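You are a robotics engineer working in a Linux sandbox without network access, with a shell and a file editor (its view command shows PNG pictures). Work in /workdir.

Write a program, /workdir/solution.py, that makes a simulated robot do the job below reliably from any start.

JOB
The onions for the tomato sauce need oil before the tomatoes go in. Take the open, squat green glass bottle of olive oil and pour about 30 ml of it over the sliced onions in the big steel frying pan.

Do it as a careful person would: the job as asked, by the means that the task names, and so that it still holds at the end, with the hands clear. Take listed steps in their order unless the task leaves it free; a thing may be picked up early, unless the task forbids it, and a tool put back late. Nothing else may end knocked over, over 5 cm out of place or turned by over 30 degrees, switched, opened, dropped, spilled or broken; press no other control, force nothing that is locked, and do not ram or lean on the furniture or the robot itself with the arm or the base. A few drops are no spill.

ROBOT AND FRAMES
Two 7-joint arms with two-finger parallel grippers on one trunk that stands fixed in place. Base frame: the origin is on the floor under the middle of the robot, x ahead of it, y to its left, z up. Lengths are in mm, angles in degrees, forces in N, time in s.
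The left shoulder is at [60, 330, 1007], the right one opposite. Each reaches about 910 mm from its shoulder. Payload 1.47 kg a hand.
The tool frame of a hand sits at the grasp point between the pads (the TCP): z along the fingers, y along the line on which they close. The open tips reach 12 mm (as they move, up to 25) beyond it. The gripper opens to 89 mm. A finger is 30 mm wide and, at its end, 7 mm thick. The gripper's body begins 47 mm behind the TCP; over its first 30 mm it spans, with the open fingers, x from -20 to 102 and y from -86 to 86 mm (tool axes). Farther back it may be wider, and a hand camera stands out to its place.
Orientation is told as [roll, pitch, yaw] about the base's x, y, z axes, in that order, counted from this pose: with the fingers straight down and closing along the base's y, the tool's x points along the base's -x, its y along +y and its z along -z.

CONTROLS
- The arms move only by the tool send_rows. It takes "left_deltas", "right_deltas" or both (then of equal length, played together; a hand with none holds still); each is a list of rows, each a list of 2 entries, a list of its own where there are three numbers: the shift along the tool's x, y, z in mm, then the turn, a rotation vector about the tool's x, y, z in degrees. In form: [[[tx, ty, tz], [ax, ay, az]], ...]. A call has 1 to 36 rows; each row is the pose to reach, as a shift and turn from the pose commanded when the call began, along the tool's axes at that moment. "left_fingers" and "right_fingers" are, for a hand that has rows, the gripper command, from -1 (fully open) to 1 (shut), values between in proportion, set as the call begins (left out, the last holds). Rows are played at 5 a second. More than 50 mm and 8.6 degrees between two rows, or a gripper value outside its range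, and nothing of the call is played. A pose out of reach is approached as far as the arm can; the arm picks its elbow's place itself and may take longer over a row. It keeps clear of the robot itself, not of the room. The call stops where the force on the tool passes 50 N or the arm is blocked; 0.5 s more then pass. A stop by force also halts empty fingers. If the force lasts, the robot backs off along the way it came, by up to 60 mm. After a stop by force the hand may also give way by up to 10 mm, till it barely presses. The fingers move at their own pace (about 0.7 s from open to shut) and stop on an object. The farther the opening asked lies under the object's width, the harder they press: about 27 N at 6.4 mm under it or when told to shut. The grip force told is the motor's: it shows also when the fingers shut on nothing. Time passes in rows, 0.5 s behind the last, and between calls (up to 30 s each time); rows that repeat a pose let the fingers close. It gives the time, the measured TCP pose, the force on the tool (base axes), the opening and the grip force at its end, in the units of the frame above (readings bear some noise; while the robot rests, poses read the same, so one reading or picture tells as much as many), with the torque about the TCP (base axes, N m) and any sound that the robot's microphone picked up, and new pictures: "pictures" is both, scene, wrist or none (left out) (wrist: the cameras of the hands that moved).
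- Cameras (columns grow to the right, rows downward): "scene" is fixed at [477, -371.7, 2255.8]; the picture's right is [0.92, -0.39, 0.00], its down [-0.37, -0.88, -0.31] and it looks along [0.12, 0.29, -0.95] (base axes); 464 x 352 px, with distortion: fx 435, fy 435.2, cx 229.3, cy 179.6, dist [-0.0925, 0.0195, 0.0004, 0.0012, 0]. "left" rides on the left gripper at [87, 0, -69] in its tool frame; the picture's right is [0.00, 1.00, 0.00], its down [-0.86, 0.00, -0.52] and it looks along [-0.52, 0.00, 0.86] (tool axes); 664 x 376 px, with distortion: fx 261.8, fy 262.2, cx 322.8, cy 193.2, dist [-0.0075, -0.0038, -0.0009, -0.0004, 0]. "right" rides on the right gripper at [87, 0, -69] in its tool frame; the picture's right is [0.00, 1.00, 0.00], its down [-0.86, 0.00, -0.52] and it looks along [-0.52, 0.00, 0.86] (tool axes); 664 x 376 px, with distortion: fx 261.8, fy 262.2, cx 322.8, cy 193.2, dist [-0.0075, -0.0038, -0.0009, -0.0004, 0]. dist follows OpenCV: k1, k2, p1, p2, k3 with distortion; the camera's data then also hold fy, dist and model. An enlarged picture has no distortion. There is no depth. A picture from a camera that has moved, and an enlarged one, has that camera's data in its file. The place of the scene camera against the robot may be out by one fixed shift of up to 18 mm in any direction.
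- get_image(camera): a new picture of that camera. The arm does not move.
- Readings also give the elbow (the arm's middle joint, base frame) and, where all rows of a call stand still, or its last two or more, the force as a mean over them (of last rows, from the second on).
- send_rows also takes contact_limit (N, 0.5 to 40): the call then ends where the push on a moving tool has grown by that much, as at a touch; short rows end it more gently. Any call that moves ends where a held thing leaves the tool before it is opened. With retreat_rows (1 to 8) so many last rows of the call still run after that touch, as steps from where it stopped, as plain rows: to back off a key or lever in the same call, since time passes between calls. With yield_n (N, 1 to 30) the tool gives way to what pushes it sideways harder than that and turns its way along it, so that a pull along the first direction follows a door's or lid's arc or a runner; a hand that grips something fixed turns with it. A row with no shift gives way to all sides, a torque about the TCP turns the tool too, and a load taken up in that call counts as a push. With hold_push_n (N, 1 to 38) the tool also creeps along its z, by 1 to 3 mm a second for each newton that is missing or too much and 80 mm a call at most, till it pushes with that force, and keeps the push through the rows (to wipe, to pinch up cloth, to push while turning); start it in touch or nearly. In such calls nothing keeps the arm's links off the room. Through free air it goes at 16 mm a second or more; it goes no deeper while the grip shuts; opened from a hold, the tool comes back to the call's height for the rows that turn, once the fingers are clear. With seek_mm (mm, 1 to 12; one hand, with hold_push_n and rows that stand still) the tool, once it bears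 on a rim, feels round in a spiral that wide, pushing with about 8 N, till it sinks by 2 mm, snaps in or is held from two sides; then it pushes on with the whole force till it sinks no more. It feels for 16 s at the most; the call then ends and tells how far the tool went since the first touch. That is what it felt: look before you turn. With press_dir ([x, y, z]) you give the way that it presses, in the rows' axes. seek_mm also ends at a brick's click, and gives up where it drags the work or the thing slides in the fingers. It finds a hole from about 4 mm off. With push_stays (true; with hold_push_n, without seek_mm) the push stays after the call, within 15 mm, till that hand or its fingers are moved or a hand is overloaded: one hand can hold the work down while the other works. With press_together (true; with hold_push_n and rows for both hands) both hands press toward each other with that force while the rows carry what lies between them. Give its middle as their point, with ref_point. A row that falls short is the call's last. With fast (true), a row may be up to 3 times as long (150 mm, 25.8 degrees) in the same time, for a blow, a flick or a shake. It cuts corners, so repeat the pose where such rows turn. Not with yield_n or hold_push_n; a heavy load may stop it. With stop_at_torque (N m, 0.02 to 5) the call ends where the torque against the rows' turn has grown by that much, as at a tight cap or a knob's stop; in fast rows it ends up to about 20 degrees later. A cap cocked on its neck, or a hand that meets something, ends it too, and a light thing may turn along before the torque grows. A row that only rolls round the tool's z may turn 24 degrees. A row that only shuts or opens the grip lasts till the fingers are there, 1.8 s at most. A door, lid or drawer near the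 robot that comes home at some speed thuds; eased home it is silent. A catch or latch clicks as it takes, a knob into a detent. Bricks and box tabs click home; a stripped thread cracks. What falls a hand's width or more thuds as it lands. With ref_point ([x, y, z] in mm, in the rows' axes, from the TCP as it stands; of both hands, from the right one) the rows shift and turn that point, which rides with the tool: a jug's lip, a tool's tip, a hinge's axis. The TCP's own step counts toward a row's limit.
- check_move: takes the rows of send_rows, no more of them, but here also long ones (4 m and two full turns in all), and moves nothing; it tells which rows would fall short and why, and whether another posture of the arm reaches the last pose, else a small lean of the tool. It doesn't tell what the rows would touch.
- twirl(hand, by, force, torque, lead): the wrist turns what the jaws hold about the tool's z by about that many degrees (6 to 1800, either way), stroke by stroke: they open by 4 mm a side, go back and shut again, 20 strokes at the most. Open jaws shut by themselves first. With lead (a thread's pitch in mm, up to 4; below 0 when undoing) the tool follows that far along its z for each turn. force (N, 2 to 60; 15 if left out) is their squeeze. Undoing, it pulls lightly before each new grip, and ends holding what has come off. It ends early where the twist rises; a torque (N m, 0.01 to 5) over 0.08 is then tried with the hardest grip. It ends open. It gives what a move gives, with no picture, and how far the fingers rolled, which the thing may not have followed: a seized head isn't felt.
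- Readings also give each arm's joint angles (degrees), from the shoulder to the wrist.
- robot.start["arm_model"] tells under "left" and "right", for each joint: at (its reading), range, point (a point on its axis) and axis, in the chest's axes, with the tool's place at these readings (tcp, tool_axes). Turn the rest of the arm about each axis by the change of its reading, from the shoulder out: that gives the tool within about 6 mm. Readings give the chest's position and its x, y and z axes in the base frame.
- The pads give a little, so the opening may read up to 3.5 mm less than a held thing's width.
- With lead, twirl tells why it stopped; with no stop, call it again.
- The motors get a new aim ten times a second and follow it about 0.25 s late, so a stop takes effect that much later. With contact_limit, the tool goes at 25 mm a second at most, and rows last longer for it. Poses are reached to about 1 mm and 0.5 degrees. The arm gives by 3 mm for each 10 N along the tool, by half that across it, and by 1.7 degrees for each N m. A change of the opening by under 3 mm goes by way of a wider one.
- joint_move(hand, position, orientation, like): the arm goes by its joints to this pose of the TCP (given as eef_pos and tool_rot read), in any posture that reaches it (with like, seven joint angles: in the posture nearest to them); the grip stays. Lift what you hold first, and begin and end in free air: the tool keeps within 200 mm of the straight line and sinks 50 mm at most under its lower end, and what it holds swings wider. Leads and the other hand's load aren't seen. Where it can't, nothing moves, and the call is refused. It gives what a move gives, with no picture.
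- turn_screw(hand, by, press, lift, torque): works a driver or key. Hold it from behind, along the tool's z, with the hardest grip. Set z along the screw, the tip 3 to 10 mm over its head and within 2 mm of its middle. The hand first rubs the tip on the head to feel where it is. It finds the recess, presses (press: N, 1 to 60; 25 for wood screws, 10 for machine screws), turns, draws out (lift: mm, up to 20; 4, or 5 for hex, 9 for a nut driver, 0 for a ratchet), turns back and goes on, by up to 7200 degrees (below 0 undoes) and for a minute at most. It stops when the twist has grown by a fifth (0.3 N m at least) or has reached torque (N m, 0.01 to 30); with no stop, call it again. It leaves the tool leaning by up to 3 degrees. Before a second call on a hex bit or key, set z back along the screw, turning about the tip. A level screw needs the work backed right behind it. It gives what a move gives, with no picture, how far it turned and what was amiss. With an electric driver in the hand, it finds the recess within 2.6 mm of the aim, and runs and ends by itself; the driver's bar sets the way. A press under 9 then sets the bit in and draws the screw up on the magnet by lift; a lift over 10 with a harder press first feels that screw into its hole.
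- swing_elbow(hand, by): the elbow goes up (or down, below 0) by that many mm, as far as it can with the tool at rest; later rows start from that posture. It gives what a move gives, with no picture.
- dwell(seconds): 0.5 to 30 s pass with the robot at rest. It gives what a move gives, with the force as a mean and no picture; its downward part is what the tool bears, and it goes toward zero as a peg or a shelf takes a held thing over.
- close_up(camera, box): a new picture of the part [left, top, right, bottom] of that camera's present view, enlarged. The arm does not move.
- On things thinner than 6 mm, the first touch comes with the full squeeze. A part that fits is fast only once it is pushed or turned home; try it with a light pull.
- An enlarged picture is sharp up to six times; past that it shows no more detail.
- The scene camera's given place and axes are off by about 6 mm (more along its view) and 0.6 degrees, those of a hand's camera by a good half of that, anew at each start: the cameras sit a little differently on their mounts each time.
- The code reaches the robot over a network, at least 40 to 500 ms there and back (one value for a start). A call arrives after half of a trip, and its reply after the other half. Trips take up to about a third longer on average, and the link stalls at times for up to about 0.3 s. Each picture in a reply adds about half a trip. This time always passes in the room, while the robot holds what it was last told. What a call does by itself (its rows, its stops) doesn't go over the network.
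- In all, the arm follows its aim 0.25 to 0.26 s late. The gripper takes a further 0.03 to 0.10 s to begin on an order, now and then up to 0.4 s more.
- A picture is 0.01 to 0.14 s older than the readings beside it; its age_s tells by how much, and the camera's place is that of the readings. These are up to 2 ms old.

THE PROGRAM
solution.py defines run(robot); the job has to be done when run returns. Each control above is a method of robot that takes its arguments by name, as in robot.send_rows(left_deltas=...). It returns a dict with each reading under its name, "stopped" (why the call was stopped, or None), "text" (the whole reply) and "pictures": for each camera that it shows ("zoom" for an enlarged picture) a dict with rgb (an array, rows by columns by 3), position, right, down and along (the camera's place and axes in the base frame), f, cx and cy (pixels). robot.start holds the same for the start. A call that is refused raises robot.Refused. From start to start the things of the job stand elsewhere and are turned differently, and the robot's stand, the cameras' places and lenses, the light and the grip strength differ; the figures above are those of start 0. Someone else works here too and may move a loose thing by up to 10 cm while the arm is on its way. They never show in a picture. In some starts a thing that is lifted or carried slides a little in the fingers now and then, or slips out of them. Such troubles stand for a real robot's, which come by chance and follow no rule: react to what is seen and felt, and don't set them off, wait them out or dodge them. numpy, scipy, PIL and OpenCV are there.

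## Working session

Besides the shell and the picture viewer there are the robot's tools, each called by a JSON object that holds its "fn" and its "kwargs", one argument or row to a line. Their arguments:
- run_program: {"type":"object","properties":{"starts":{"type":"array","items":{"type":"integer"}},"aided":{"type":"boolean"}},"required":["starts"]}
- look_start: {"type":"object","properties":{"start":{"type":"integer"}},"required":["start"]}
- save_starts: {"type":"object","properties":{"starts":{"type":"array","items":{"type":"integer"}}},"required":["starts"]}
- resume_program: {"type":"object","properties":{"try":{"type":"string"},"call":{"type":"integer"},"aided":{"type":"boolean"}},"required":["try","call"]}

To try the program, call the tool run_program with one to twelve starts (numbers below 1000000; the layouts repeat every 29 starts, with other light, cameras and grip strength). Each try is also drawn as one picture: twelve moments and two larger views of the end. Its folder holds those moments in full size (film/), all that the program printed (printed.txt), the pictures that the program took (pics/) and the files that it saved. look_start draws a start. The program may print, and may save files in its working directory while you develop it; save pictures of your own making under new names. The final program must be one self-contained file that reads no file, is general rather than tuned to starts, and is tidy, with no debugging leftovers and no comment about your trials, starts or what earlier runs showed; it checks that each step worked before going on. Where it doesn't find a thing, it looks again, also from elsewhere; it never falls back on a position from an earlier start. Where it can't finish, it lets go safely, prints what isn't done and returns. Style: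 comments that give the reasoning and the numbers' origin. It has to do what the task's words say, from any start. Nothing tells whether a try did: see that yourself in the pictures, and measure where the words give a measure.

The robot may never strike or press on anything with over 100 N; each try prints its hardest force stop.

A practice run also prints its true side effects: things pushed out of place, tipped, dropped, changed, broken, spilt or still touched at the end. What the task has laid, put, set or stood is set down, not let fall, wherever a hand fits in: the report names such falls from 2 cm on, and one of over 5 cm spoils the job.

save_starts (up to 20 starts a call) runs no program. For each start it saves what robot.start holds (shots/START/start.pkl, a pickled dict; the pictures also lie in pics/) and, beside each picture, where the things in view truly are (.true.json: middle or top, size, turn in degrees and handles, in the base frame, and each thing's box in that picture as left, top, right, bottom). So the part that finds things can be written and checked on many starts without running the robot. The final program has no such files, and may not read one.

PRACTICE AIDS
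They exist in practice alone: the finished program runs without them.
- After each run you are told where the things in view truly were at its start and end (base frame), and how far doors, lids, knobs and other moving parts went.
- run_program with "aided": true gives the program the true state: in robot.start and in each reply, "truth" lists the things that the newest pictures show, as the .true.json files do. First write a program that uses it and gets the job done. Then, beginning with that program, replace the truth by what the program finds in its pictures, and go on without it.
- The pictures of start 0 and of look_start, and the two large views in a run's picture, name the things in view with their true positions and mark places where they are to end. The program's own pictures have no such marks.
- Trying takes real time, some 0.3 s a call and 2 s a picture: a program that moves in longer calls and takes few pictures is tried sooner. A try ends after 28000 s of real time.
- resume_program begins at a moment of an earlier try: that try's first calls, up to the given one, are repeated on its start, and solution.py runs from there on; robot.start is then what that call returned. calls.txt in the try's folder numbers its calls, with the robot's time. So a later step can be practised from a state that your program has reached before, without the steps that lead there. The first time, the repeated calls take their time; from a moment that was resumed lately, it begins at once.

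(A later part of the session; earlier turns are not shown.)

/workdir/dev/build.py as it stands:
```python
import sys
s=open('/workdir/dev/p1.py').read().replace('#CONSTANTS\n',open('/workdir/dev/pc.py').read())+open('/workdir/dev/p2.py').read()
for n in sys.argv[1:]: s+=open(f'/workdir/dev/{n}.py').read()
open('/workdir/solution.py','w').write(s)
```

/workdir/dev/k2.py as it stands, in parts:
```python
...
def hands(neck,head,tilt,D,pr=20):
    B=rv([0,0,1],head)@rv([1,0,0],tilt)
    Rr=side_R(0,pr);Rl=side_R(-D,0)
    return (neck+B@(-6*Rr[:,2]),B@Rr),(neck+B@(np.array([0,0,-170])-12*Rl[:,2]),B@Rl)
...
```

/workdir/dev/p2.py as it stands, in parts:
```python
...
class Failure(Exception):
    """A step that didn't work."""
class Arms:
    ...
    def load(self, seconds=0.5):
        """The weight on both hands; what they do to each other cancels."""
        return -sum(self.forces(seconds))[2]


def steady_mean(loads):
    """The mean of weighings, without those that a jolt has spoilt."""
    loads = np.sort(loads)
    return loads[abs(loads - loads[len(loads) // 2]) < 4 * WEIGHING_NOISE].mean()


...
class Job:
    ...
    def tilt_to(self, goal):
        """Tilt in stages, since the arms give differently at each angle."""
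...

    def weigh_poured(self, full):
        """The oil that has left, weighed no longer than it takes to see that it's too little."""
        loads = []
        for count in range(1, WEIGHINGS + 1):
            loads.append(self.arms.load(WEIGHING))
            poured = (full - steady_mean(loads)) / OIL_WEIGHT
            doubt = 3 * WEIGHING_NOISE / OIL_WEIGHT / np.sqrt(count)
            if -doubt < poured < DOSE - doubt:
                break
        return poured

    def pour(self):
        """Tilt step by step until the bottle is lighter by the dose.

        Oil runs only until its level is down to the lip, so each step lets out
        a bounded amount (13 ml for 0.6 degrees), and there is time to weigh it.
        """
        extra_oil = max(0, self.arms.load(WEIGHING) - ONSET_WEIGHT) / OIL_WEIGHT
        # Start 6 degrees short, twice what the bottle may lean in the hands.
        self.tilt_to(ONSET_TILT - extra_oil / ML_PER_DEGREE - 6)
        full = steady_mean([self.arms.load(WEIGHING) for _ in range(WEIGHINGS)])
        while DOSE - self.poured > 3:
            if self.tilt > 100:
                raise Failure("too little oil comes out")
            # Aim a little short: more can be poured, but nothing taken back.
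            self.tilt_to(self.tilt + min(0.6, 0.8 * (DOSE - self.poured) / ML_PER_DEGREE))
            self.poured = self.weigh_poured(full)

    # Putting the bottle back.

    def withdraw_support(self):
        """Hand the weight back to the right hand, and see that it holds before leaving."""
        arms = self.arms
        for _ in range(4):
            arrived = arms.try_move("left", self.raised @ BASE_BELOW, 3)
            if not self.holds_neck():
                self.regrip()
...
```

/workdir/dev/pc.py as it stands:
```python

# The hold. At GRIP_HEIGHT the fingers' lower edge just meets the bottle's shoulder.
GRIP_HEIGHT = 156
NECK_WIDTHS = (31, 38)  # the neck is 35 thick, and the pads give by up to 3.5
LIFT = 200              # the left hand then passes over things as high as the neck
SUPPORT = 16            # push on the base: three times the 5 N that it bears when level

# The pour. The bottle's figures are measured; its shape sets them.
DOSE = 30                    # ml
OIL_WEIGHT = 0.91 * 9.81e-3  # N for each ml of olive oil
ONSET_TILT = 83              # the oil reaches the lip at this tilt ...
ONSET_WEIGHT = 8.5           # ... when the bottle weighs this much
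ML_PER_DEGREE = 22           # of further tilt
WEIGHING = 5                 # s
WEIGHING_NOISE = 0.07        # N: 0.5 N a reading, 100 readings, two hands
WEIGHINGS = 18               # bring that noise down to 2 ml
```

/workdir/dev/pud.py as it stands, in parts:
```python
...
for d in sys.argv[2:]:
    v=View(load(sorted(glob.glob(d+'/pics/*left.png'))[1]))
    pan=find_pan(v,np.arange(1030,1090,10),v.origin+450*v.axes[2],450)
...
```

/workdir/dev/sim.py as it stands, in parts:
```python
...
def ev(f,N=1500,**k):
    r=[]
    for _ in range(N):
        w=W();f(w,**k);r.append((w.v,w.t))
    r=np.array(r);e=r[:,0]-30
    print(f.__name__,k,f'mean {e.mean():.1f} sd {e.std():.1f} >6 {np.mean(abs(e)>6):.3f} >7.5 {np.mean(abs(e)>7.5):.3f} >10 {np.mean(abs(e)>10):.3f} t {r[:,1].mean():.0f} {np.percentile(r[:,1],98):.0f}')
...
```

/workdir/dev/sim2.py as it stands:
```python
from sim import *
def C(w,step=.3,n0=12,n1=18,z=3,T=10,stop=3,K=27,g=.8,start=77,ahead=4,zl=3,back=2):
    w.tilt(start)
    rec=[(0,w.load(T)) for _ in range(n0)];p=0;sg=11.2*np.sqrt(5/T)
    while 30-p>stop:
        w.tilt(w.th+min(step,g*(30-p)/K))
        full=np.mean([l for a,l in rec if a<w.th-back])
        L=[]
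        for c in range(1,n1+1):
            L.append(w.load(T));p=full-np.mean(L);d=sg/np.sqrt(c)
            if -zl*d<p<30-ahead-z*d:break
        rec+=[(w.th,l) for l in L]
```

```bash
cd /workdir/dev; sed -i 's/w.tilt(w.th+min(step,g\*(30-p)\/K))/w.tilt(w.th+max(floor\/K,min(step,g*(30-p)\/K)))/; s/back=2):/back=2,floor=0):/' sim2.py; python - <<'E'
from sim2 import *
b=dict(ahead=0,g=1/3,step=10/27,stop=2,start=79,n0=12,n1=12,T=15)
for k in [dict(back=70),dict(floor=3),dict(floor=3,back=70),dict(floor=3,back=70,n0=18),dict(floor=3,back=70,n0=18,stop=2.5),dict(floor=3,back=70,n0=18,g=.3,step=9/27),dict(floor=3,back=70,n0=15,n1=15,g=.3,step=9/27)]:
    ev(C,N=4000,**{**b,**k})
E
```

```text
C {'ahead': 0, 'g': 0.3333333333333333, 'step': 0.37037037037037035, 'stop': 2, 'start': 79, 'n0': 12, 'n1': 12, 'T': 15, 'back': 70} mean -0.4 sd 3.0 >6 0.046 >7.5 0.010 >10 0.002 t 1049 1701
C {'ahead': 0, 'g': 0.3333333333333333, 'step': 0.37037037037037035, 'stop': 2, 'start': 79, 'n0': 12, 'n1': 12, 'T': 15, 'floor': 3} mean 0.3 sd 3.0 >6 0.049 >7.5 0.014 >10 0.002 t 991 1431
C {'ahead': 0, 'g': 0.3333333333333333, 'step': 0.37037037037037035, 'stop': 2, 'start': 79, 'n0': 12, 'n1': 12, 'T': 15, 'floor': 3, 'back': 70} mean 0.3 sd 3.3 >6 0.067 >7.5 0.022 >10 0.004 t 989 1443
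C {'ahead': 0, 'g': 0.3333333333333333, 'step': 0.37037037037037035, 'stop': 2, 'start': 79, 'n0': 18, 'n1': 12, 'T': 15, 'floor': 3, 'back': 70} mean 0.3 sd 3.0 >6 0.045 >7.5 0.019 >10 0.002 t 1085 1534
C {'ahead': 0, 'g': 0.3333333333333333, 'step': 0.37037037037037035, 'stop': 2.5, 'start': 79, 'n0': 18, 'n1': 12, 'T': 15, 'floor': 3, 'back': 70} mean -0.1 sd 3.1 >6 0.050 >7.5 0.017 >10 0.002 t 1053 1487
C {'ahead': 0, 'g': 0.3, 'step': 0.3333333333333333, 'stop': 2, 'start': 79, 'n0': 18, 'n1': 12, 'T': 15, 'floor': 3, 'back': 70} mean 0.2 sd 3.1 >6 0.056 >7.5 0.021 >10 0.004 t 1138 1610
C {'ahead': 0, 'g': 0.3, 'step': 0.3333333333333333, 'stop': 2, 'start': 79, 'n0': 15, 'n1': 15, 'T': 15, 'floor': 3, 'back': 70} mean 0.3 sd 2.9 >6 0.042 >7.5 0.015 >10 0.001 t 1173 1722
```

```bash
cd /workdir/dev; python - <<'E'
s=open('p2.py').read()
a=s.index('    def weigh_poured');b=s.index('    # Putting the bottle back.')
s=s[:a]+'''    def weigh_poured(self, full):
        """Weigh no longer than it takes to see that too little oil has left; the loads."""
        loads = []
        for count in range(1, WEIGHINGS + 1):
            loads.append(self.arms.load(WEIGHING))
            self.poured = (full - steady_mean(loads)) / OIL_WEIGHT
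            doubt = 3 * WEIGHING_NOISE / OIL_WEIGHT / np.sqrt(count)
            if -doubt < self.poured < DOSE - doubt:
                break
        return loads

    def pour(self):
        """Tilt step by step until the bottle is lighter by the dose.

        Oil runs only until its level is down to the lip, so each step lets out
        a bounded portion, and there is time to weigh it.
        """
        extra_oil = max(0, self.arms.load(WEIGHING) - ONSET_WEIGHT) / OIL_WEIGHT
        # Start 4 degrees short, since the bottle may lean by 3 in the hands.
        self.tilt_to(ONSET_TILT - extra_oil / ML_PER_DEGREE - 4)
        full = [self.arms.load(WEIGHING) for _ in range(WEIGHINGS)]
        weighings = []
        while self.poured < DOSE - 2:
            if self.tilt > 100:
                raise Failure("too little oil comes out")
            # More can be poured, but nothing taken back: go for a third of what is
            # missing. Under 2 ml, the step would be lost in the joints' friction.
            portion = np.clip((DOSE - self.poured) / 3, 2, DOSE / 3)
            self.tilt_to(self.tilt + portion / ML_PER_DEGREE)
            # Two degrees are nearly two doses; that far back, no oil had left yet.
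            still_full = [load for tilt, load in weighings if tilt < self.tilt - 2]
            loads = self.weigh_poured(steady_mean(full + still_full))
            weighings += [(self.tilt, load) for load in loads]

'''+s[b:]
open('p2.py','w').write(s)
s=open('pc.py').read()
a=s.index('ML_PER_DEGREE')
s=s[:a]+'''ML_PER_DEGREE = 27           # of further tilt
WEIGHING = 15                # s: as long as the oil runs after a step
WEIGHING_NOISE = 0.06        # N: 0.5 N a reading, ten readings a second, two hands
WEIGHINGS = 12               # bring that noise down to 2 ml
'''
open('pc.py','w').write(s)
E
python build.py; cat fake.py | head -70; timeout 500 python fake.py "[[668,-268,980]]" | tail
```

```text
import sys;sys.path.insert(0,'..')
import solution as S,numpy as np,pickle
from k5 import Sim,kl,kr,swing
from lib import rpy_of,Rot
class Fake:
    class Refused(Exception):pass
    def __init__(s,st,foot):
        s.start=pickle.load(open(f'../shots/{st}/start.pkl','rb'));s.t=0;s.foot=np.array(foot,float)
        s.a={'right':Sim(kr,s.start['right_joint angles']),'left':Sim(kl,s.start['left_joint angles'])}
        for h,a in s.a.items():
            P=S.measured_pose(s.start,h);a.play([(P[:3,3],P[:3,:3])])
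        s.w={'right':89,'left':89};s.ml=0;s.maxe=0
    def T(s,h):
        P=np.eye(4);P[:3,:3]=s.a[h].R;P[:3,3]=s.a[h].p;return P
    def F(s):
        if s.w['right']>40:return np.zeros(3),np.zeros(3)
        B=s.T('right')@np.linalg.inv(S.NECK_HOLD);s.ml=max(s.ml,22*(np.degrees(np.arccos(min(1,B[2,2])))-85.3))
        rel=(np.linalg.inv(B@S.BASE_HOLD)@s.T('left'))[:3,3]
        L=-B[:3,2]*2*max(0,rel[0])*(np.linalg.norm(rel[1:])<20)
        return np.array([0,0,-8.48+s.ml*.00893+3*max(0,s.foot[2]+156-B[2,3])])-L,L
    def rep(s,stop=None,sec=.4):
        r={'time':round(s.t,1),'stopped':stop,'pictures':{}}
        for (h,a),F in zip(s.a.items(),s.F()):
            r.update({h+'_eef_pos':list(a.k.fk(a.q)[0]),h+'_tool_rot':list(rpy_of(a.R)),h+'_width':s.w[h],h+'_joint angles':list(a.q),h+'_elbow':list(a.k.fk(a.q)[2][3]),
             h+'_mean force':list(F+np.random.randn(3)*.11/sec**.5),h+'_contact_force':list(F),h+'_torque':[0,0,0],h+'_grasp_force':27})
        return r
    def send_rows(s,contact_limit=None,**k):
        P={}
        for h,a in s.a.items():
            if h+'_fingers' in k:s.w[h]=max(35.5 if h=='right' else 0,44.5*(1-k[h+'_fingers']))
            if h+'_deltas' in k:
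                P[h]=[(a.p+a.R@t,a.R@Rot.from_rotvec(r,degrees=True).as_matrix()) for t,r in k[h+'_deltas']];n=len(P[h]);assert n<=36
        F0=np.array(s.F())
        for i in range(n):
            for h in P:
                a=s.a[h];p,R=P[h][i];assert np.linalg.norm(p-a.p)<50
                v=Rot.from_matrix(a.R.T@R).as_rotvec(degrees=True);assert np.linalg.norm(v)<8.6 or (np.linalg.norm(v[:2])<1e-3 and abs(v[2])<24),v
                a.play([(p,R)]);s.maxe=max(s.maxe,a.e)
            s.t+=.2
            if contact_limit and np.abs(np.array(s.F())-F0).max()>contact_limit:return s.rep('stopped: touch')
        s.t+=.8;return s.rep()
    def dwell(s,seconds):s.t+=seconds+.6;return s.rep(sec=seconds)
    def swing_elbow(s,hand,by):swing(s.a[hand],by);return s.rep()
    def get_image(s,camera):
        r=s.rep();r['pictures']=s.start['pictures'];return r
import warnings;warnings.simplefilter('ignore')
S.find_mount_error=lambda *a:np.zeros(3);S.find_onions=lambda *a:np.array([-25,-30,0.])
for foot in eval(sys.argv[1]):
    f=Fake(0,foot)
    S.find_bottle=S.fit_bottle=lambda *a:f.foot
    S.find_pan=lambda *a:np.array([617,203,1050.])
    S.run(f);print(foot,'true',round(f.ml,1),'t',round(f.t),'ik',round(f.maxe,3))
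Poured about 30 ml of oil.
[668, -268, 980] true 28.2 t 1544 ik 0.0
```

{"fn": "run_program", "kwargs": {
  "starts": [101,102,103,104,105,106,107,108,109,110]
}}

```text
start 101: the program ran to its end; ended at 1845 s after 230 calls; force stops 0; side effects: none; picture: runs/015_start101/film.png
truly, at the start (base frame, mm): olive oil bottle middle [668.0, -268.0, 1065.0], turned 175.0 degrees; frying pan middle [710.0, 261.0, 1033.0], turned 32.0 degrees; peeled tomato middle [449.0, -74.0, 1051.0]; onion slice middle [474.0, 185.0, 1002.0], turned -130.0 degrees; onion slice middle [491.0, 136.0, 997.0], turned -128.0 degrees; onion slice middle [504.0, 131.0, 999.0], turned 179.0 degrees; onion slice middle [479.0, 226.0, 997.0], turned -158.0 degrees; tuna can middle [564.0, -506.0, 1103.0], turned 152.0 degrees; onion slice middle [496.0, 195.0, 993.0], turned 61.0 degrees; onion slice middle [517.0, 126.0, 993.0], turned 134.0 degrees; peeled tomato middle [447.0, -97.0, 1024.0]; peeled tomato middle [501.0, -66.0, 1038.0]; parmesan chunk middle [467.0, -395.0, 1013.0], turned 166.0 degrees; onion slice middle [550.0, 99.0, 993.0], turned 128.0 degrees; onion slice middle [553.0, 121.0, 997.0], turned -85.0 degrees; peeled tomato middle [424.0, -146.0, 1025.0]
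truly, at the end (base frame, mm): olive oil bottle middle [666.0, -269.0, 1065.0], turned 171.0 degrees; frying pan middle [710.0, 261.0, 1033.0], turned 32.0 degrees; onion slice middle [553.0, 121.0, 997.0], turned -85.0 degrees; onion slice middle [589.0, 79.0, 999.0], turned -24.0 degrees; onion slice middle [607.0, 128.0, 993.0], turned -7.0 degrees; onion slice middle [582.0, 168.0, 993.0], turned -36.0 degrees; onion slice middle [550.0, 99.0, 993.0], turned 128.0 degrees; onion slice middle [558.0, 180.0, 993.0], turned 11.0 degrees; onion slice middle [502.0, 130.0, 999.0], turned 177.0 degrees; onion slice middle [517.0, 126.0, 993.0], turned 134.0 degrees; onion slice middle [598.0, 63.0, 993.0], turned -93.0 degrees; onion slice middle [491.0, 135.0, 997.0], turned -130.0 degrees; onion slice middle [607.0, 221.0, 993.0], turned 163.0 degrees; onion slice middle [662.0, 79.0, 993.0], turned -138.0 degrees; onion slice middle [684.0, 144.0, 993.0], turned -21.0 degrees; onion slice middle [474.0, 185.0, 1002.0], turned -130.0 degrees
The bottle slipped out; looking for it again.
Poured about 33 ml of oil.

start 102: the program ran to its end; ended at 1725 s after 206 calls; force stops 0; side effects: none; picture: runs/015_start102/film.png
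truly, at the start (base frame, mm): olive oil bottle middle [668.0, -268.0, 1065.0], turned 175.0 degrees; frying pan middle [710.0, 261.0, 1033.0], turned 32.0 degrees; onion slice middle [474.0, 185.0, 1002.0], turned -130.0 degrees; onion slice middle [479.0, 226.0, 997.0], turned -158.0 degrees; onion slice middle [491.0, 135.0, 997.0], turned -128.0 degrees; onion slice middle [504.0, 130.0, 999.0], turned 179.0 degrees; onion slice middle [496.0, 195.0, 993.0], turned 61.0 degrees; onion slice middle [517.0, 125.0, 993.0], turned 134.0 degrees; peeled tomato middle [449.0, -75.0, 1051.0]; onion slice middle [553.0, 121.0, 997.0], turned -85.0 degrees; onion slice middle [544.0, 248.0, 993.0], turned 137.0 degrees; onion slice middle [558.0, 179.0, 993.0], turned 11.0 degrees; onion slice middle [550.0, 99.0, 993.0], turned 128.0 degrees; tuna can middle [564.0, -507.0, 1103.0], turned 152.0 degrees; onion slice middle [545.0, 292.0, 993.0], turned -42.0 degrees; onion slice middle [583.0, 169.0, 996.0], turned -41.0 degrees
truly, at the end (base frame, mm): olive oil bottle middle [670.0, -269.0, 1065.0], turned 177.0 degrees; frying pan middle [710.0, 261.0, 1033.0], turned 32.0 degrees; onion slice middle [553.0, 121.0, 997.0], turned -85.0 degrees; onion slice middle [589.0, 79.0, 999.0], turned -24.0 degrees; onion slice middle [607.0, 128.0, 993.0], turned -7.0 degrees; onion slice middle [582.0, 168.0, 993.0], turned -37.0 degrees; onion slice middle [550.0, 99.0, 993.0], turned 128.0 degrees; onion slice middle [558.0, 179.0, 993.0], turned 11.0 degrees; onion slice middle [503.0, 130.0, 999.0], turned 177.0 degrees; onion slice middle [517.0, 125.0, 993.0], turned 134.0 degrees; onion slice middle [598.0, 63.0, 993.0], turned -93.0 degrees; onion slice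 middle [491.0, 135.0, 997.0], turned -130.0 degrees; onion slice middle [607.0, 221.0, 993.0], turned 163.0 degrees; onion slice middle [662.0, 78.0, 993.0], turned -138.0 degrees; onion slice middle [684.0, 143.0, 993.0], turned -21.0 degrees; onion slice middle [474.0, 185.0, 1002.0], turned -130.0 degrees
Poured about 33 ml of oil.

start 103: the program ran to its end; ended at 1491 s after 187 calls; force stops 0; side effects: none; picture: runs/015_start103/film.png
truly, at the start (base frame, mm): olive oil bottle middle [668.0, -268.0, 1065.0], turned 175.0 degrees; frying pan middle [710.0, 261.0, 1033.0], turned 32.0 degrees; peeled tomato middle [449.0, -74.0, 1051.0]; onion slice middle [474.0, 185.0, 1002.0], turned -130.0 degrees; onion slice middle [491.0, 136.0, 997.0], turned -128.0 degrees; onion slice middle [504.0, 131.0, 999.0], turned 179.0 degrees; onion slice middle [479.0, 226.0, 997.0], turned -158.0 degrees; onion slice middle [496.0, 195.0, 993.0], turned 61.0 degrees; onion slice middle [517.0, 126.0, 993.0], turned 134.0 degrees; peeled tomato middle [447.0, -97.0, 1024.0]; peeled tomato middle [501.0, -66.0, 1038.0]; tuna can middle [564.0, -506.0, 1103.0], turned 152.0 degrees; onion slice middle [550.0, 99.0, 993.0], turned 128.0 degrees; onion slice middle [553.0, 121.0, 997.0], turned -85.0 degrees; peeled tomato middle [424.0, -146.0, 1025.0]; onion slice middle [558.0, 179.0, 993.0], turned 11.0 degrees
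truly, at the end (base frame, mm): olive oil bottle middle [670.0, -269.0, 1065.0], turned 176.0 degrees; frying pan middle [710.0, 261.0, 1033.0], turned 32.0 degrees; onion slice middle [553.0, 121.0, 997.0], turned -85.0 degrees; onion slice middle [589.0, 79.0, 999.0], turned -24.0 degrees; onion slice middle [607.0, 128.0, 993.0], turned -7.0 degrees; onion slice middle [582.0, 168.0, 993.0], turned -36.0 degrees; onion slice middle [550.0, 99.0, 993.0], turned 128.0 degrees; onion slice middle [558.0, 180.0, 993.0], turned 10.0 degrees; onion slice middle [502.0, 130.0, 999.0], turned 177.0 degrees; onion slice middle [517.0, 126.0, 993.0], turned 134.0 degrees; onion slice middle [598.0, 63.0, 993.0], turned -93.0 degrees; onion slice middle [491.0, 136.0, 997.0], turned -130.0 degrees; onion slice middle [607.0, 221.0, 993.0], turned 163.0 degrees; onion slice middle [662.0, 79.0, 993.0], turned -138.0 degrees; onion slice middle [684.0, 144.0, 993.0], turned -21.0 degrees; onion slice middle [474.0, 185.0, 1002.0], turned -130.0 degrees
Poured about 29 ml of oil.

start 104: the program ran to its end; ended at 1395 s after 182 calls; force stops 0; side effects: none; picture: runs/015_start104/film.png
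truly, at the start (base frame, mm): olive oil bottle middle [668.0, -268.0, 1065.0], turned 175.0 degrees; frying pan middle [710.0, 261.0, 1033.0], turned 32.0 degrees; onion slice middle [474.0, 185.0, 1002.0], turned -130.0 degrees; onion slice middle [479.0, 226.0, 997.0], turned -158.0 degrees; onion slice middle [491.0, 136.0, 997.0], turned -128.0 degrees; onion slice middle [504.0, 131.0, 999.0], turned 179.0 degrees; onion slice middle [496.0, 195.0, 993.0], turned 61.0 degrees; onion slice middle [517.0, 126.0, 993.0], turned 134.0 degrees; peeled tomato middle [449.0, -74.0, 1051.0]; onion slice middle [553.0, 121.0, 997.0], turned -85.0 degrees; onion slice middle [544.0, 249.0, 993.0], turned 137.0 degrees; onion slice middle [550.0, 99.0, 993.0], turned 128.0 degrees; onion slice middle [558.0, 179.0, 993.0], turned 11.0 degrees; onion slice middle [583.0, 169.0, 996.0], turned -41.0 degrees; onion slice middle [545.0, 292.0, 993.0], turned -42.0 degrees; peeled tomato middle [501.0, -66.0, 1038.0]
truly, at the end (base frame, mm): olive oil bottle middle [667.0, -268.0, 1065.0], turned 176.0 degrees; frying pan middle [710.0, 261.0, 1033.0], turned 32.0 degrees; onion slice middle [553.0, 121.0, 997.0], turned -85.0 degrees; onion slice middle [589.0, 79.0, 999.0], turned -24.0 degrees; onion slice middle [607.0, 128.0, 993.0], turned -7.0 degrees; onion slice middle [582.0, 168.0, 993.0], turned -37.0 degrees; onion slice middle [550.0, 99.0, 993.0], turned 128.0 degrees; onion slice middle [558.0, 179.0, 993.0], turned 11.0 degrees; onion slice middle [502.0, 130.0, 999.0], turned 177.0 degrees; onion slice middle [517.0, 126.0, 993.0], turned 134.0 degrees; onion slice middle [598.0, 63.0, 993.0], turned -93.0 degrees; onion slice middle [491.0, 136.0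, 997.0], turned -130.0 degrees; onion slice middle [607.0, 221.0, 993.0], turned 163.0 degrees; onion slice middle [662.0, 79.0, 993.0], turned -138.0 degrees; onion slice middle [684.0, 144.0, 993.0], turned -21.0 degrees; onion slice middle [474.0, 185.0, 1002.0], turned -130.0 degrees
Poured about 32 ml of oil.

start 105: the program ran to its end; ended at 1351 s after 183 calls; force stops 0; side effects: none; picture: runs/015_start105/film.png
truly, at the start (base frame, mm): olive oil bottle middle [668.0, -268.0, 1065.0], turned 175.0 degrees; frying pan middle [710.0, 261.0, 1033.0], turned 32.0 degrees; peeled tomato middle [449.0, -75.0, 1051.0]; onion slice middle [491.0, 135.0, 997.0], turned -128.0 degrees; onion slice middle [504.0, 130.0, 999.0], turned 179.0 degrees; onion slice middle [474.0, 185.0, 1002.0], turned -130.0 degrees; peeled tomato middle [447.0, -97.0, 1024.0]; peeled tomato middle [501.0, -66.0, 1038.0]; onion slice middle [517.0, 125.0, 993.0], turned 134.0 degrees; onion slice middle [479.0, 226.0, 997.0], turned -158.0 degrees; onion slice middle [496.0, 195.0, 993.0], turned 61.0 degrees; peeled tomato middle [423.0, -146.0, 1025.0]; onion slice middle [550.0, 99.0, 993.0], turned 128.0 degrees; onion slice middle [553.0, 121.0, 997.0], turned -85.0 degrees; tuna can middle [564.0, -507.0, 1103.0], turned 152.0 degrees; peeled tomato middle [543.0, -82.0, 1032.0]
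truly, at the end (base frame, mm): olive oil bottle middle [668.0, -269.0, 1065.0], turned 174.0 degrees; frying pan middle [710.0, 261.0, 1033.0], turned 32.0 degrees; onion slice middle [553.0, 121.0, 997.0], turned -85.0 degrees; onion slice middle [589.0, 79.0, 999.0], turned -24.0 degrees; onion slice middle [582.0, 168.0, 993.0], turned -37.0 degrees; onion slice middle [607.0, 128.0, 993.0], turned -7.0 degrees; onion slice middle [550.0, 99.0, 993.0], turned 128.0 degrees; onion slice middle [558.0, 179.0, 993.0], turned 11.0 degrees; onion slice middle [502.0, 130.0, 999.0], turned 177.0 degrees; onion slice middle [517.0, 125.0, 993.0], turned 134.0 degrees; onion slice middle [598.0, 63.0, 993.0], turned -93.0 degrees; onion slice middle [491.0, 135.0, 997.0], turned -130.0 degrees; onion slice middle [607.0, 221.0, 993.0], turned 163.0 degrees; onion slice middle [662.0, 78.0, 993.0], turned -138.0 degrees; onion slice middle [474.0, 185.0, 1002.0], turned -130.0 degrees; onion slice middle [496.0, 195.0, 993.0], turned 61.0 degrees
Poured about 35 ml of oil.

start 106: the program ran to its end; ended at 1015 s after 156 calls; force stops 0; side effects: none; picture: runs/015_start106/film.png
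truly, at the start (base frame, mm): olive oil bottle middle [668.0, -268.0, 1065.0], turned 175.0 degrees; frying pan middle [710.0, 261.0, 1033.0], turned 32.0 degrees; peeled tomato middle [449.0, -75.0, 1051.0]; onion slice middle [474.0, 185.0, 1002.0], turned -130.0 degrees; onion slice middle [491.0, 135.0, 997.0], turned -128.0 degrees; onion slice middle [504.0, 130.0, 999.0], turned 179.0 degrees; onion slice middle [479.0, 226.0, 997.0], turned -158.0 degrees; tuna can middle [564.0, -507.0, 1103.0], turned 152.0 degrees; onion slice middle [496.0, 195.0, 993.0], turned 61.0 degrees; onion slice middle [517.0, 125.0, 993.0], turned 134.0 degrees; peeled tomato middle [447.0, -97.0, 1024.0]; peeled tomato middle [501.0, -66.0, 1038.0]; parmesan chunk middle [467.0, -396.0, 1013.0], turned 166.0 degrees; onion slice middle [550.0, 99.0, 993.0], turned 128.0 degrees; onion slice middle [553.0, 121.0, 997.0], turned -85.0 degrees; peeled tomato middle [423.0, -146.0, 1025.0]
truly, at the end (base frame, mm): olive oil bottle middle [658.0, -272.0, 1065.0], turned 174.0 degrees; frying pan middle [710.0, 261.0, 1033.0], turned 32.0 degrees; onion slice middle [553.0, 121.0, 997.0], turned -85.0 degrees; onion slice middle [589.0, 79.0, 999.0], turned -24.0 degrees; onion slice middle [607.0, 128.0, 993.0], turned -7.0 degrees; onion slice middle [582.0, 168.0, 993.0], turned -37.0 degrees; onion slice middle [550.0, 99.0, 993.0], turned 128.0 degrees; onion slice middle [558.0, 179.0, 993.0], turned 11.0 degrees; onion slice middle [503.0, 130.0, 999.0], turned 177.0 degrees; onion slice middle [517.0, 125.0, 993.0], turned 134.0 degrees; onion slice middle [598.0, 63.0, 993.0], turned -93.0 degrees; onion slice middle [491.0, 135.0, 997.0], turned -130.0 degrees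; onion slice middle [607.0, 221.0, 993.0], turned 163.0 degrees; onion slice middle [662.0, 78.0, 993.0], turned -138.0 degrees; onion slice middle [684.0, 143.0, 993.0], turned -21.0 degrees; onion slice middle [474.0, 185.0, 1002.0], turned -130.0 degrees
Poured about 30 ml of oil.

start 107: the program ran to its end; ended at 896 s after 149 calls; force stops 0; side effects: none; picture: runs/015_start107/film.png
truly, at the start (base frame, mm): olive oil bottle middle [668.0, -268.0, 1065.0], turned 175.0 degrees; frying pan middle [710.0, 261.0, 1033.0], turned 32.0 degrees; peeled tomato middle [449.0, -75.0, 1051.0]; onion slice middle [474.0, 185.0, 1002.0], turned -130.0 degrees; onion slice middle [491.0, 135.0, 997.0], turned -128.0 degrees; onion slice middle [504.0, 130.0, 999.0], turned 179.0 degrees; onion slice middle [479.0, 226.0, 997.0], turned -158.0 degrees; tuna can middle [564.0, -507.0, 1103.0], turned 152.0 degrees; onion slice middle [496.0, 195.0, 993.0], turned 61.0 degrees; onion slice middle [517.0, 125.0, 993.0], turned 134.0 degrees; peeled tomato middle [447.0, -97.0, 1024.0]; peeled tomato middle [501.0, -66.0, 1038.0]; parmesan chunk middle [467.0, -396.0, 1013.0], turned 166.0 degrees; onion slice middle [550.0, 99.0, 993.0], turned 128.0 degrees; onion slice middle [553.0, 121.0, 997.0], turned -85.0 degrees; peeled tomato middle [423.0, -146.0, 1025.0]
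truly, at the end (base frame, mm): olive oil bottle middle [670.0, -281.0, 1065.0], turned 168.0 degrees; frying pan middle [710.0, 261.0, 1033.0], turned 32.0 degrees; onion slice middle [553.0, 121.0, 997.0], turned -85.0 degrees; onion slice middle [589.0, 79.0, 999.0], turned -24.0 degrees; onion slice middle [607.0, 128.0, 993.0], turned -7.0 degrees; onion slice middle [582.0, 168.0, 993.0], turned -37.0 degrees; onion slice middle [550.0, 99.0, 993.0], turned 128.0 degrees; onion slice middle [558.0, 179.0, 993.0], turned 11.0 degrees; onion slice middle [503.0, 130.0, 999.0], turned 178.0 degrees; onion slice middle [517.0, 125.0, 993.0], turned 134.0 degrees; onion slice middle [598.0, 63.0, 993.0], turned -93.0 degrees; onion slice middle [491.0, 135.0, 997.0], turned -129.0 degrees; onion slice middle [607.0, 221.0, 993.0], turned 163.0 degrees; onion slice middle [662.0, 78.0, 993.0], turned -138.0 degrees; onion slice middle [684.0, 143.0, 993.0], turned -21.0 degrees; onion slice middle [474.0, 185.0, 1002.0], turned -130.0 degrees
Poured about 674 ml of oil.

start 108: the program ran to its end; ended at 1181 s after 165 calls; force stops 0; side effects: none; picture: runs/015_start108/film.png
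truly, at the start (base frame, mm): olive oil bottle middle [668.0, -268.0, 1065.0], turned 175.0 degrees; frying pan middle [710.0, 261.0, 1033.0], turned 32.0 degrees; peeled tomato middle [449.0, -75.0, 1051.0]; onion slice middle [491.0, 135.0, 997.0], turned -128.0 degrees; onion slice middle [474.0, 185.0, 1002.0], turned -130.0 degrees; onion slice middle [504.0, 130.0, 999.0], turned 179.0 degrees; onion slice middle [479.0, 226.0, 997.0], turned -158.0 degrees; onion slice middle [496.0, 195.0, 993.0], turned 61.0 degrees; peeled tomato middle [447.0, -97.0, 1024.0]; onion slice middle [517.0, 125.0, 993.0], turned 134.0 degrees; peeled tomato middle [501.0, -66.0, 1038.0]; tuna can middle [564.0, -507.0, 1103.0], turned 152.0 degrees; onion slice middle [550.0, 99.0, 993.0], turned 128.0 degrees; onion slice middle [553.0, 121.0, 997.0], turned -85.0 degrees; peeled tomato middle [423.0, -146.0, 1025.0]; onion slice middle [558.0, 179.0, 993.0], turned 11.0 degrees
truly, at the end (base frame, mm): olive oil bottle middle [668.0, -268.0, 1065.0], turned 179.0 degrees; frying pan middle [710.0, 261.0, 1033.0], turned 32.0 degrees; onion slice middle [553.0, 121.0, 997.0], turned -85.0 degrees; onion slice middle [589.0, 79.0, 999.0], turned -24.0 degrees; onion slice middle [607.0, 128.0, 993.0], turned -7.0 degrees; onion slice middle [582.0, 168.0, 993.0], turned -38.0 degrees; onion slice middle [550.0, 99.0, 993.0], turned 128.0 degrees; onion slice middle [558.0, 179.0, 993.0], turned 11.0 degrees; onion slice middle [502.0, 130.0, 999.0], turned 177.0 degrees; onion slice middle [517.0, 125.0, 993.0], turned 134.0 degrees; onion slice middle [598.0, 63.0, 993.0], turned -93.0 degrees; onion slice middle [491.0, 135.0, 997.0], turned -130.0 degrees; onion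 slice middle [607.0, 221.0, 993.0], turned 163.0 degrees; onion slice middle [662.0, 78.0, 993.0], turned -138.0 degrees; onion slice middle [474.0, 185.0, 1002.0], turned -130.0 degrees; onion slice middle [684.0, 143.0, 993.0], turned -21.0 degrees
Poured about 29 ml of oil.

start 109: the program ran to its end; ended at 1034 s after 157 calls; force stops 0; side effects: none; picture: runs/015_start109/film.png
truly, at the start (base frame, mm): olive oil bottle middle [668.0, -268.0, 1065.0], turned 175.0 degrees; frying pan middle [710.0, 261.0, 1033.0], turned 32.0 degrees; peeled tomato middle [449.0, -74.0, 1051.0]; onion slice middle [491.0, 136.0, 997.0], turned -128.0 degrees; onion slice middle [504.0, 131.0, 999.0], turned 179.0 degrees; peeled tomato middle [447.0, -97.0, 1024.0]; onion slice middle [474.0, 185.0, 1002.0], turned -130.0 degrees; peeled tomato middle [501.0, -66.0, 1038.0]; tuna can middle [564.0, -506.0, 1103.0], turned 152.0 degrees; onion slice middle [517.0, 126.0, 993.0], turned 134.0 degrees; onion slice middle [479.0, 226.0, 997.0], turned -158.0 degrees; peeled tomato middle [424.0, -146.0, 1025.0]; onion slice middle [496.0, 195.0, 993.0], turned 61.0 degrees; onion slice middle [550.0, 99.0, 993.0], turned 128.0 degrees; onion slice middle [553.0, 121.0, 997.0], turned -85.0 degrees; parmesan chunk middle [467.0, -395.0, 1013.0], turned 166.0 degrees
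truly, at the end (base frame, mm): olive oil bottle middle [667.0, -271.0, 1065.0], turned 175.0 degrees; frying pan middle [710.0, 261.0, 1033.0], turned 32.0 degrees; onion slice middle [553.0, 121.0, 997.0], turned -85.0 degrees; onion slice middle [589.0, 79.0, 999.0], turned -24.0 degrees; onion slice middle [607.0, 128.0, 993.0], turned -7.0 degrees; onion slice middle [582.0, 168.0, 993.0], turned -37.0 degrees; onion slice middle [550.0, 99.0, 993.0], turned 128.0 degrees; onion slice middle [558.0, 179.0, 993.0], turned 11.0 degrees; onion slice middle [502.0, 130.0, 999.0], turned 177.0 degrees; onion slice middle [517.0, 126.0, 993.0], turned 134.0 degrees; onion slice middle [598.0, 63.0, 993.0], turned -93.0 degrees; onion slice middle [491.0, 136.0, 997.0], turned -129.0 degrees; onion slice middle [607.0, 221.0, 993.0], turned 163.0 degrees; onion slice middle [662.0, 79.0, 993.0], turned -138.0 degrees; onion slice middle [684.0, 144.0, 993.0], turned -21.0 degrees; onion slice middle [474.0, 185.0, 1002.0], turned -130.0 degrees
Poured about 31 ml of oil.

start 110: the program ran to its end; ended at 1396 s after 181 calls; force stops 0; side effects: none; picture: runs/015_start110/film.png
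truly, at the start (base frame, mm): olive oil bottle middle [668.0, -268.0, 1065.0], turned 175.0 degrees; frying pan middle [710.0, 261.0, 1033.0], turned 32.0 degrees; peeled tomato middle [449.0, -74.0, 1051.0]; onion slice middle [491.0, 136.0, 997.0], turned -128.0 degrees; onion slice middle [504.0, 131.0, 999.0], turned 179.0 degrees; onion slice middle [474.0, 185.0, 1002.0], turned -130.0 degrees; peeled tomato middle [447.0, -97.0, 1024.0]; peeled tomato middle [501.0, -66.0, 1038.0]; onion slice middle [517.0, 126.0, 993.0], turned 134.0 degrees; onion slice middle [479.0, 226.0, 997.0], turned -158.0 degrees; onion slice middle [496.0, 195.0, 993.0], turned 61.0 degrees; peeled tomato middle [424.0, -146.0, 1025.0]; onion slice middle [550.0, 99.0, 993.0], turned 128.0 degrees; onion slice middle [553.0, 121.0, 997.0], turned -85.0 degrees; tuna can middle [564.0, -506.0, 1103.0], turned 152.0 degrees; peeled tomato middle [543.0, -82.0, 1032.0]
truly, at the end (base frame, mm): olive oil bottle middle [667.0, -269.0, 1065.0], turned 175.0 degrees; frying pan middle [710.0, 261.0, 1033.0], turned 32.0 degrees; onion slice middle [553.0, 121.0, 997.0], turned -85.0 degrees; onion slice middle [589.0, 79.0, 999.0], turned -24.0 degrees; onion slice middle [607.0, 128.0, 993.0], turned -7.0 degrees; onion slice middle [582.0, 168.0, 993.0], turned -37.0 degrees; onion slice middle [550.0, 99.0, 993.0], turned 128.0 degrees; onion slice middle [558.0, 179.0, 993.0], turned 11.0 degrees; onion slice middle [502.0, 130.0, 999.0], turned 177.0 degrees; onion slice middle [517.0, 126.0, 993.0], turned 134.0 degrees; onion slice middle [598.0, 63.0, 993.0], turned -93.0 degrees; onion slice middle [491.0, 136.0, 997.0], turned -130.0 degrees; onion slice middle [607.0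, 221.0, 993.0], turned 163.0 degrees; onion slice middle [662.0, 79.0, 993.0], turned -138.0 degrees; onion slice middle [684.0, 144.0, 993.0], turned -21.0 degrees; onion slice middle [474.0, 185.0, 1002.0], turned -130.0 degrees
Poured about 29 ml of oil.
```

```bash
cd /workdir/dev; sed -i "s/glob.glob(d+'\/pics\/\*left.png'))\[1\]/glob.glob(d+'\/pics\/*left.png'))[1]/" pud.py; python pud.py right ../runs/015_start*; awk '{printf "%s:%s:%s ",$1,$2,substr($4,1,1)}' ../runs/015_start107/calls.txt; ls ../runs/015_start107/film ../runs/015_start107
```

```text
start101 116cm2 ['33']
start102 108cm2 ['33']
start103 104cm2 ['29']
start104 97cm2 ['32']
start105 127cm2 ['35']
start106 100cm2 ['30']
start107 89cm2 ['674']
start108 116cm2 ['29']
start109 96cm2 ['31']
start110 109cm2 ['29']
1:2.6:s 2:6.4:s 3:6.7:g 4:12.4:s 5:14.8:s 6:17.0:s 7:19.9:s 8:24.0:s 9:24.3:g 10:27.7:s 11:28.0:g 12:30.7:s 13:30.9:g 14:35.4:s 15:37.7:s 16:40.7:s 17:45.2:s 18:46.6:s 19:49.1:s 20:51.5:s 21:54.8:s 22:56.1:s 23:57.4:d 24:58.8:s 25:60.0:d 26:67.4:s 27:67.6:g 28:83.5:d 29:86.7:s 30:87.9:d 31:91.1:s 32:92.3:d 33:95.5:s 34:96.7:d 35:98.1:s 36:99.3:d 37:102.5:s 38:103.7:d 39:105.1:s 40:106.3:d 41:122.0:d 42:137.8:d 43:153.6:d 44:169.3:d 45:185.1:d 46:200.8:d 47:216.6:d 48:232.3:d 49:248.0:d 50:263.8:d 51:279.5:d 52:295.3:d 53:296.6:s 54:297.9:d 55:313.6:d 56:315.0:s 57:316.2:d 58:332.0:d 59:333.3:s 60:334.6:d 61:350.4:d 62:351.7:s 63:352.9:d 64:368.7:d 65:370.0:s 66:371.2:d 67:387.0:d 68:388.4:s 69:389.6:d 70:405.4:d 71:406.7:s 72:408.0:d 73:409.3:s 74:410.6:d 75:426.4:d 76:427.7:s 77:429.0:d 78:444.7:d 79:446.1:s 80:447.3:d 81:463.1:d 82:464.4:s 83:465.7:d 84:481.4:d 85:482.8:s 86:484.1:d 87:499.8:d 88:501.2:s 89:502.4:d 90:518.2:d 91:533.9:d 92:535.3:s 93:536.5:d 94:552.2:d 95:553.6:s 96:554.9:d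 97:570.6:d 98:572.0:s 99:573.2:d 100:589.0:d 101:604.7:d 102:620.5:d 103:636.2:d 104:637.6:s 105:638.8:d 106:654.6:d 107:670.3:d 108:686.1:d 109:701.8:d 110:717.5:d 111:733.3:d 112:749.0:d 113:764.7:d 114:780.5:d 115:796.2:d 116:812.0:d 117:827.8:d 118:829.0:s 119:832.2:s 120:833.4:d 121:834.6:s 122:837.8:s 123:839.0:d 124:840.3:s 125:841.9:s 126:843.2:d 127:844.5:s 128:845.8:d 129:849.1:s 130:850.4:d 131:852.0:s 132:854.8:s 133:856.0:d 134:863.4:s 135:865.2:s 136:868.0:s 137:869.9:s 138:871.9:s 139:873.3:s 140:877.0:s 141:880.6:s 142:881.8:d 143:883.1:s 144:884.4:d 145:887.9:s 146:889.7:s 147:892.6:s 148:895.4:s 149:895.7:g ../runs/015_start107:
calls.txt
film
film.png
pics
printed.txt
solution.py

../runs/015_start107/film:
00_0s.png
01_28s.png
02_55s.png
03_91s.png
04_138s.png
05_201s.png
06_280s.png
07_350s.png
08_445s.png
09_589s.png
10_749s.png
11_896s.png
```

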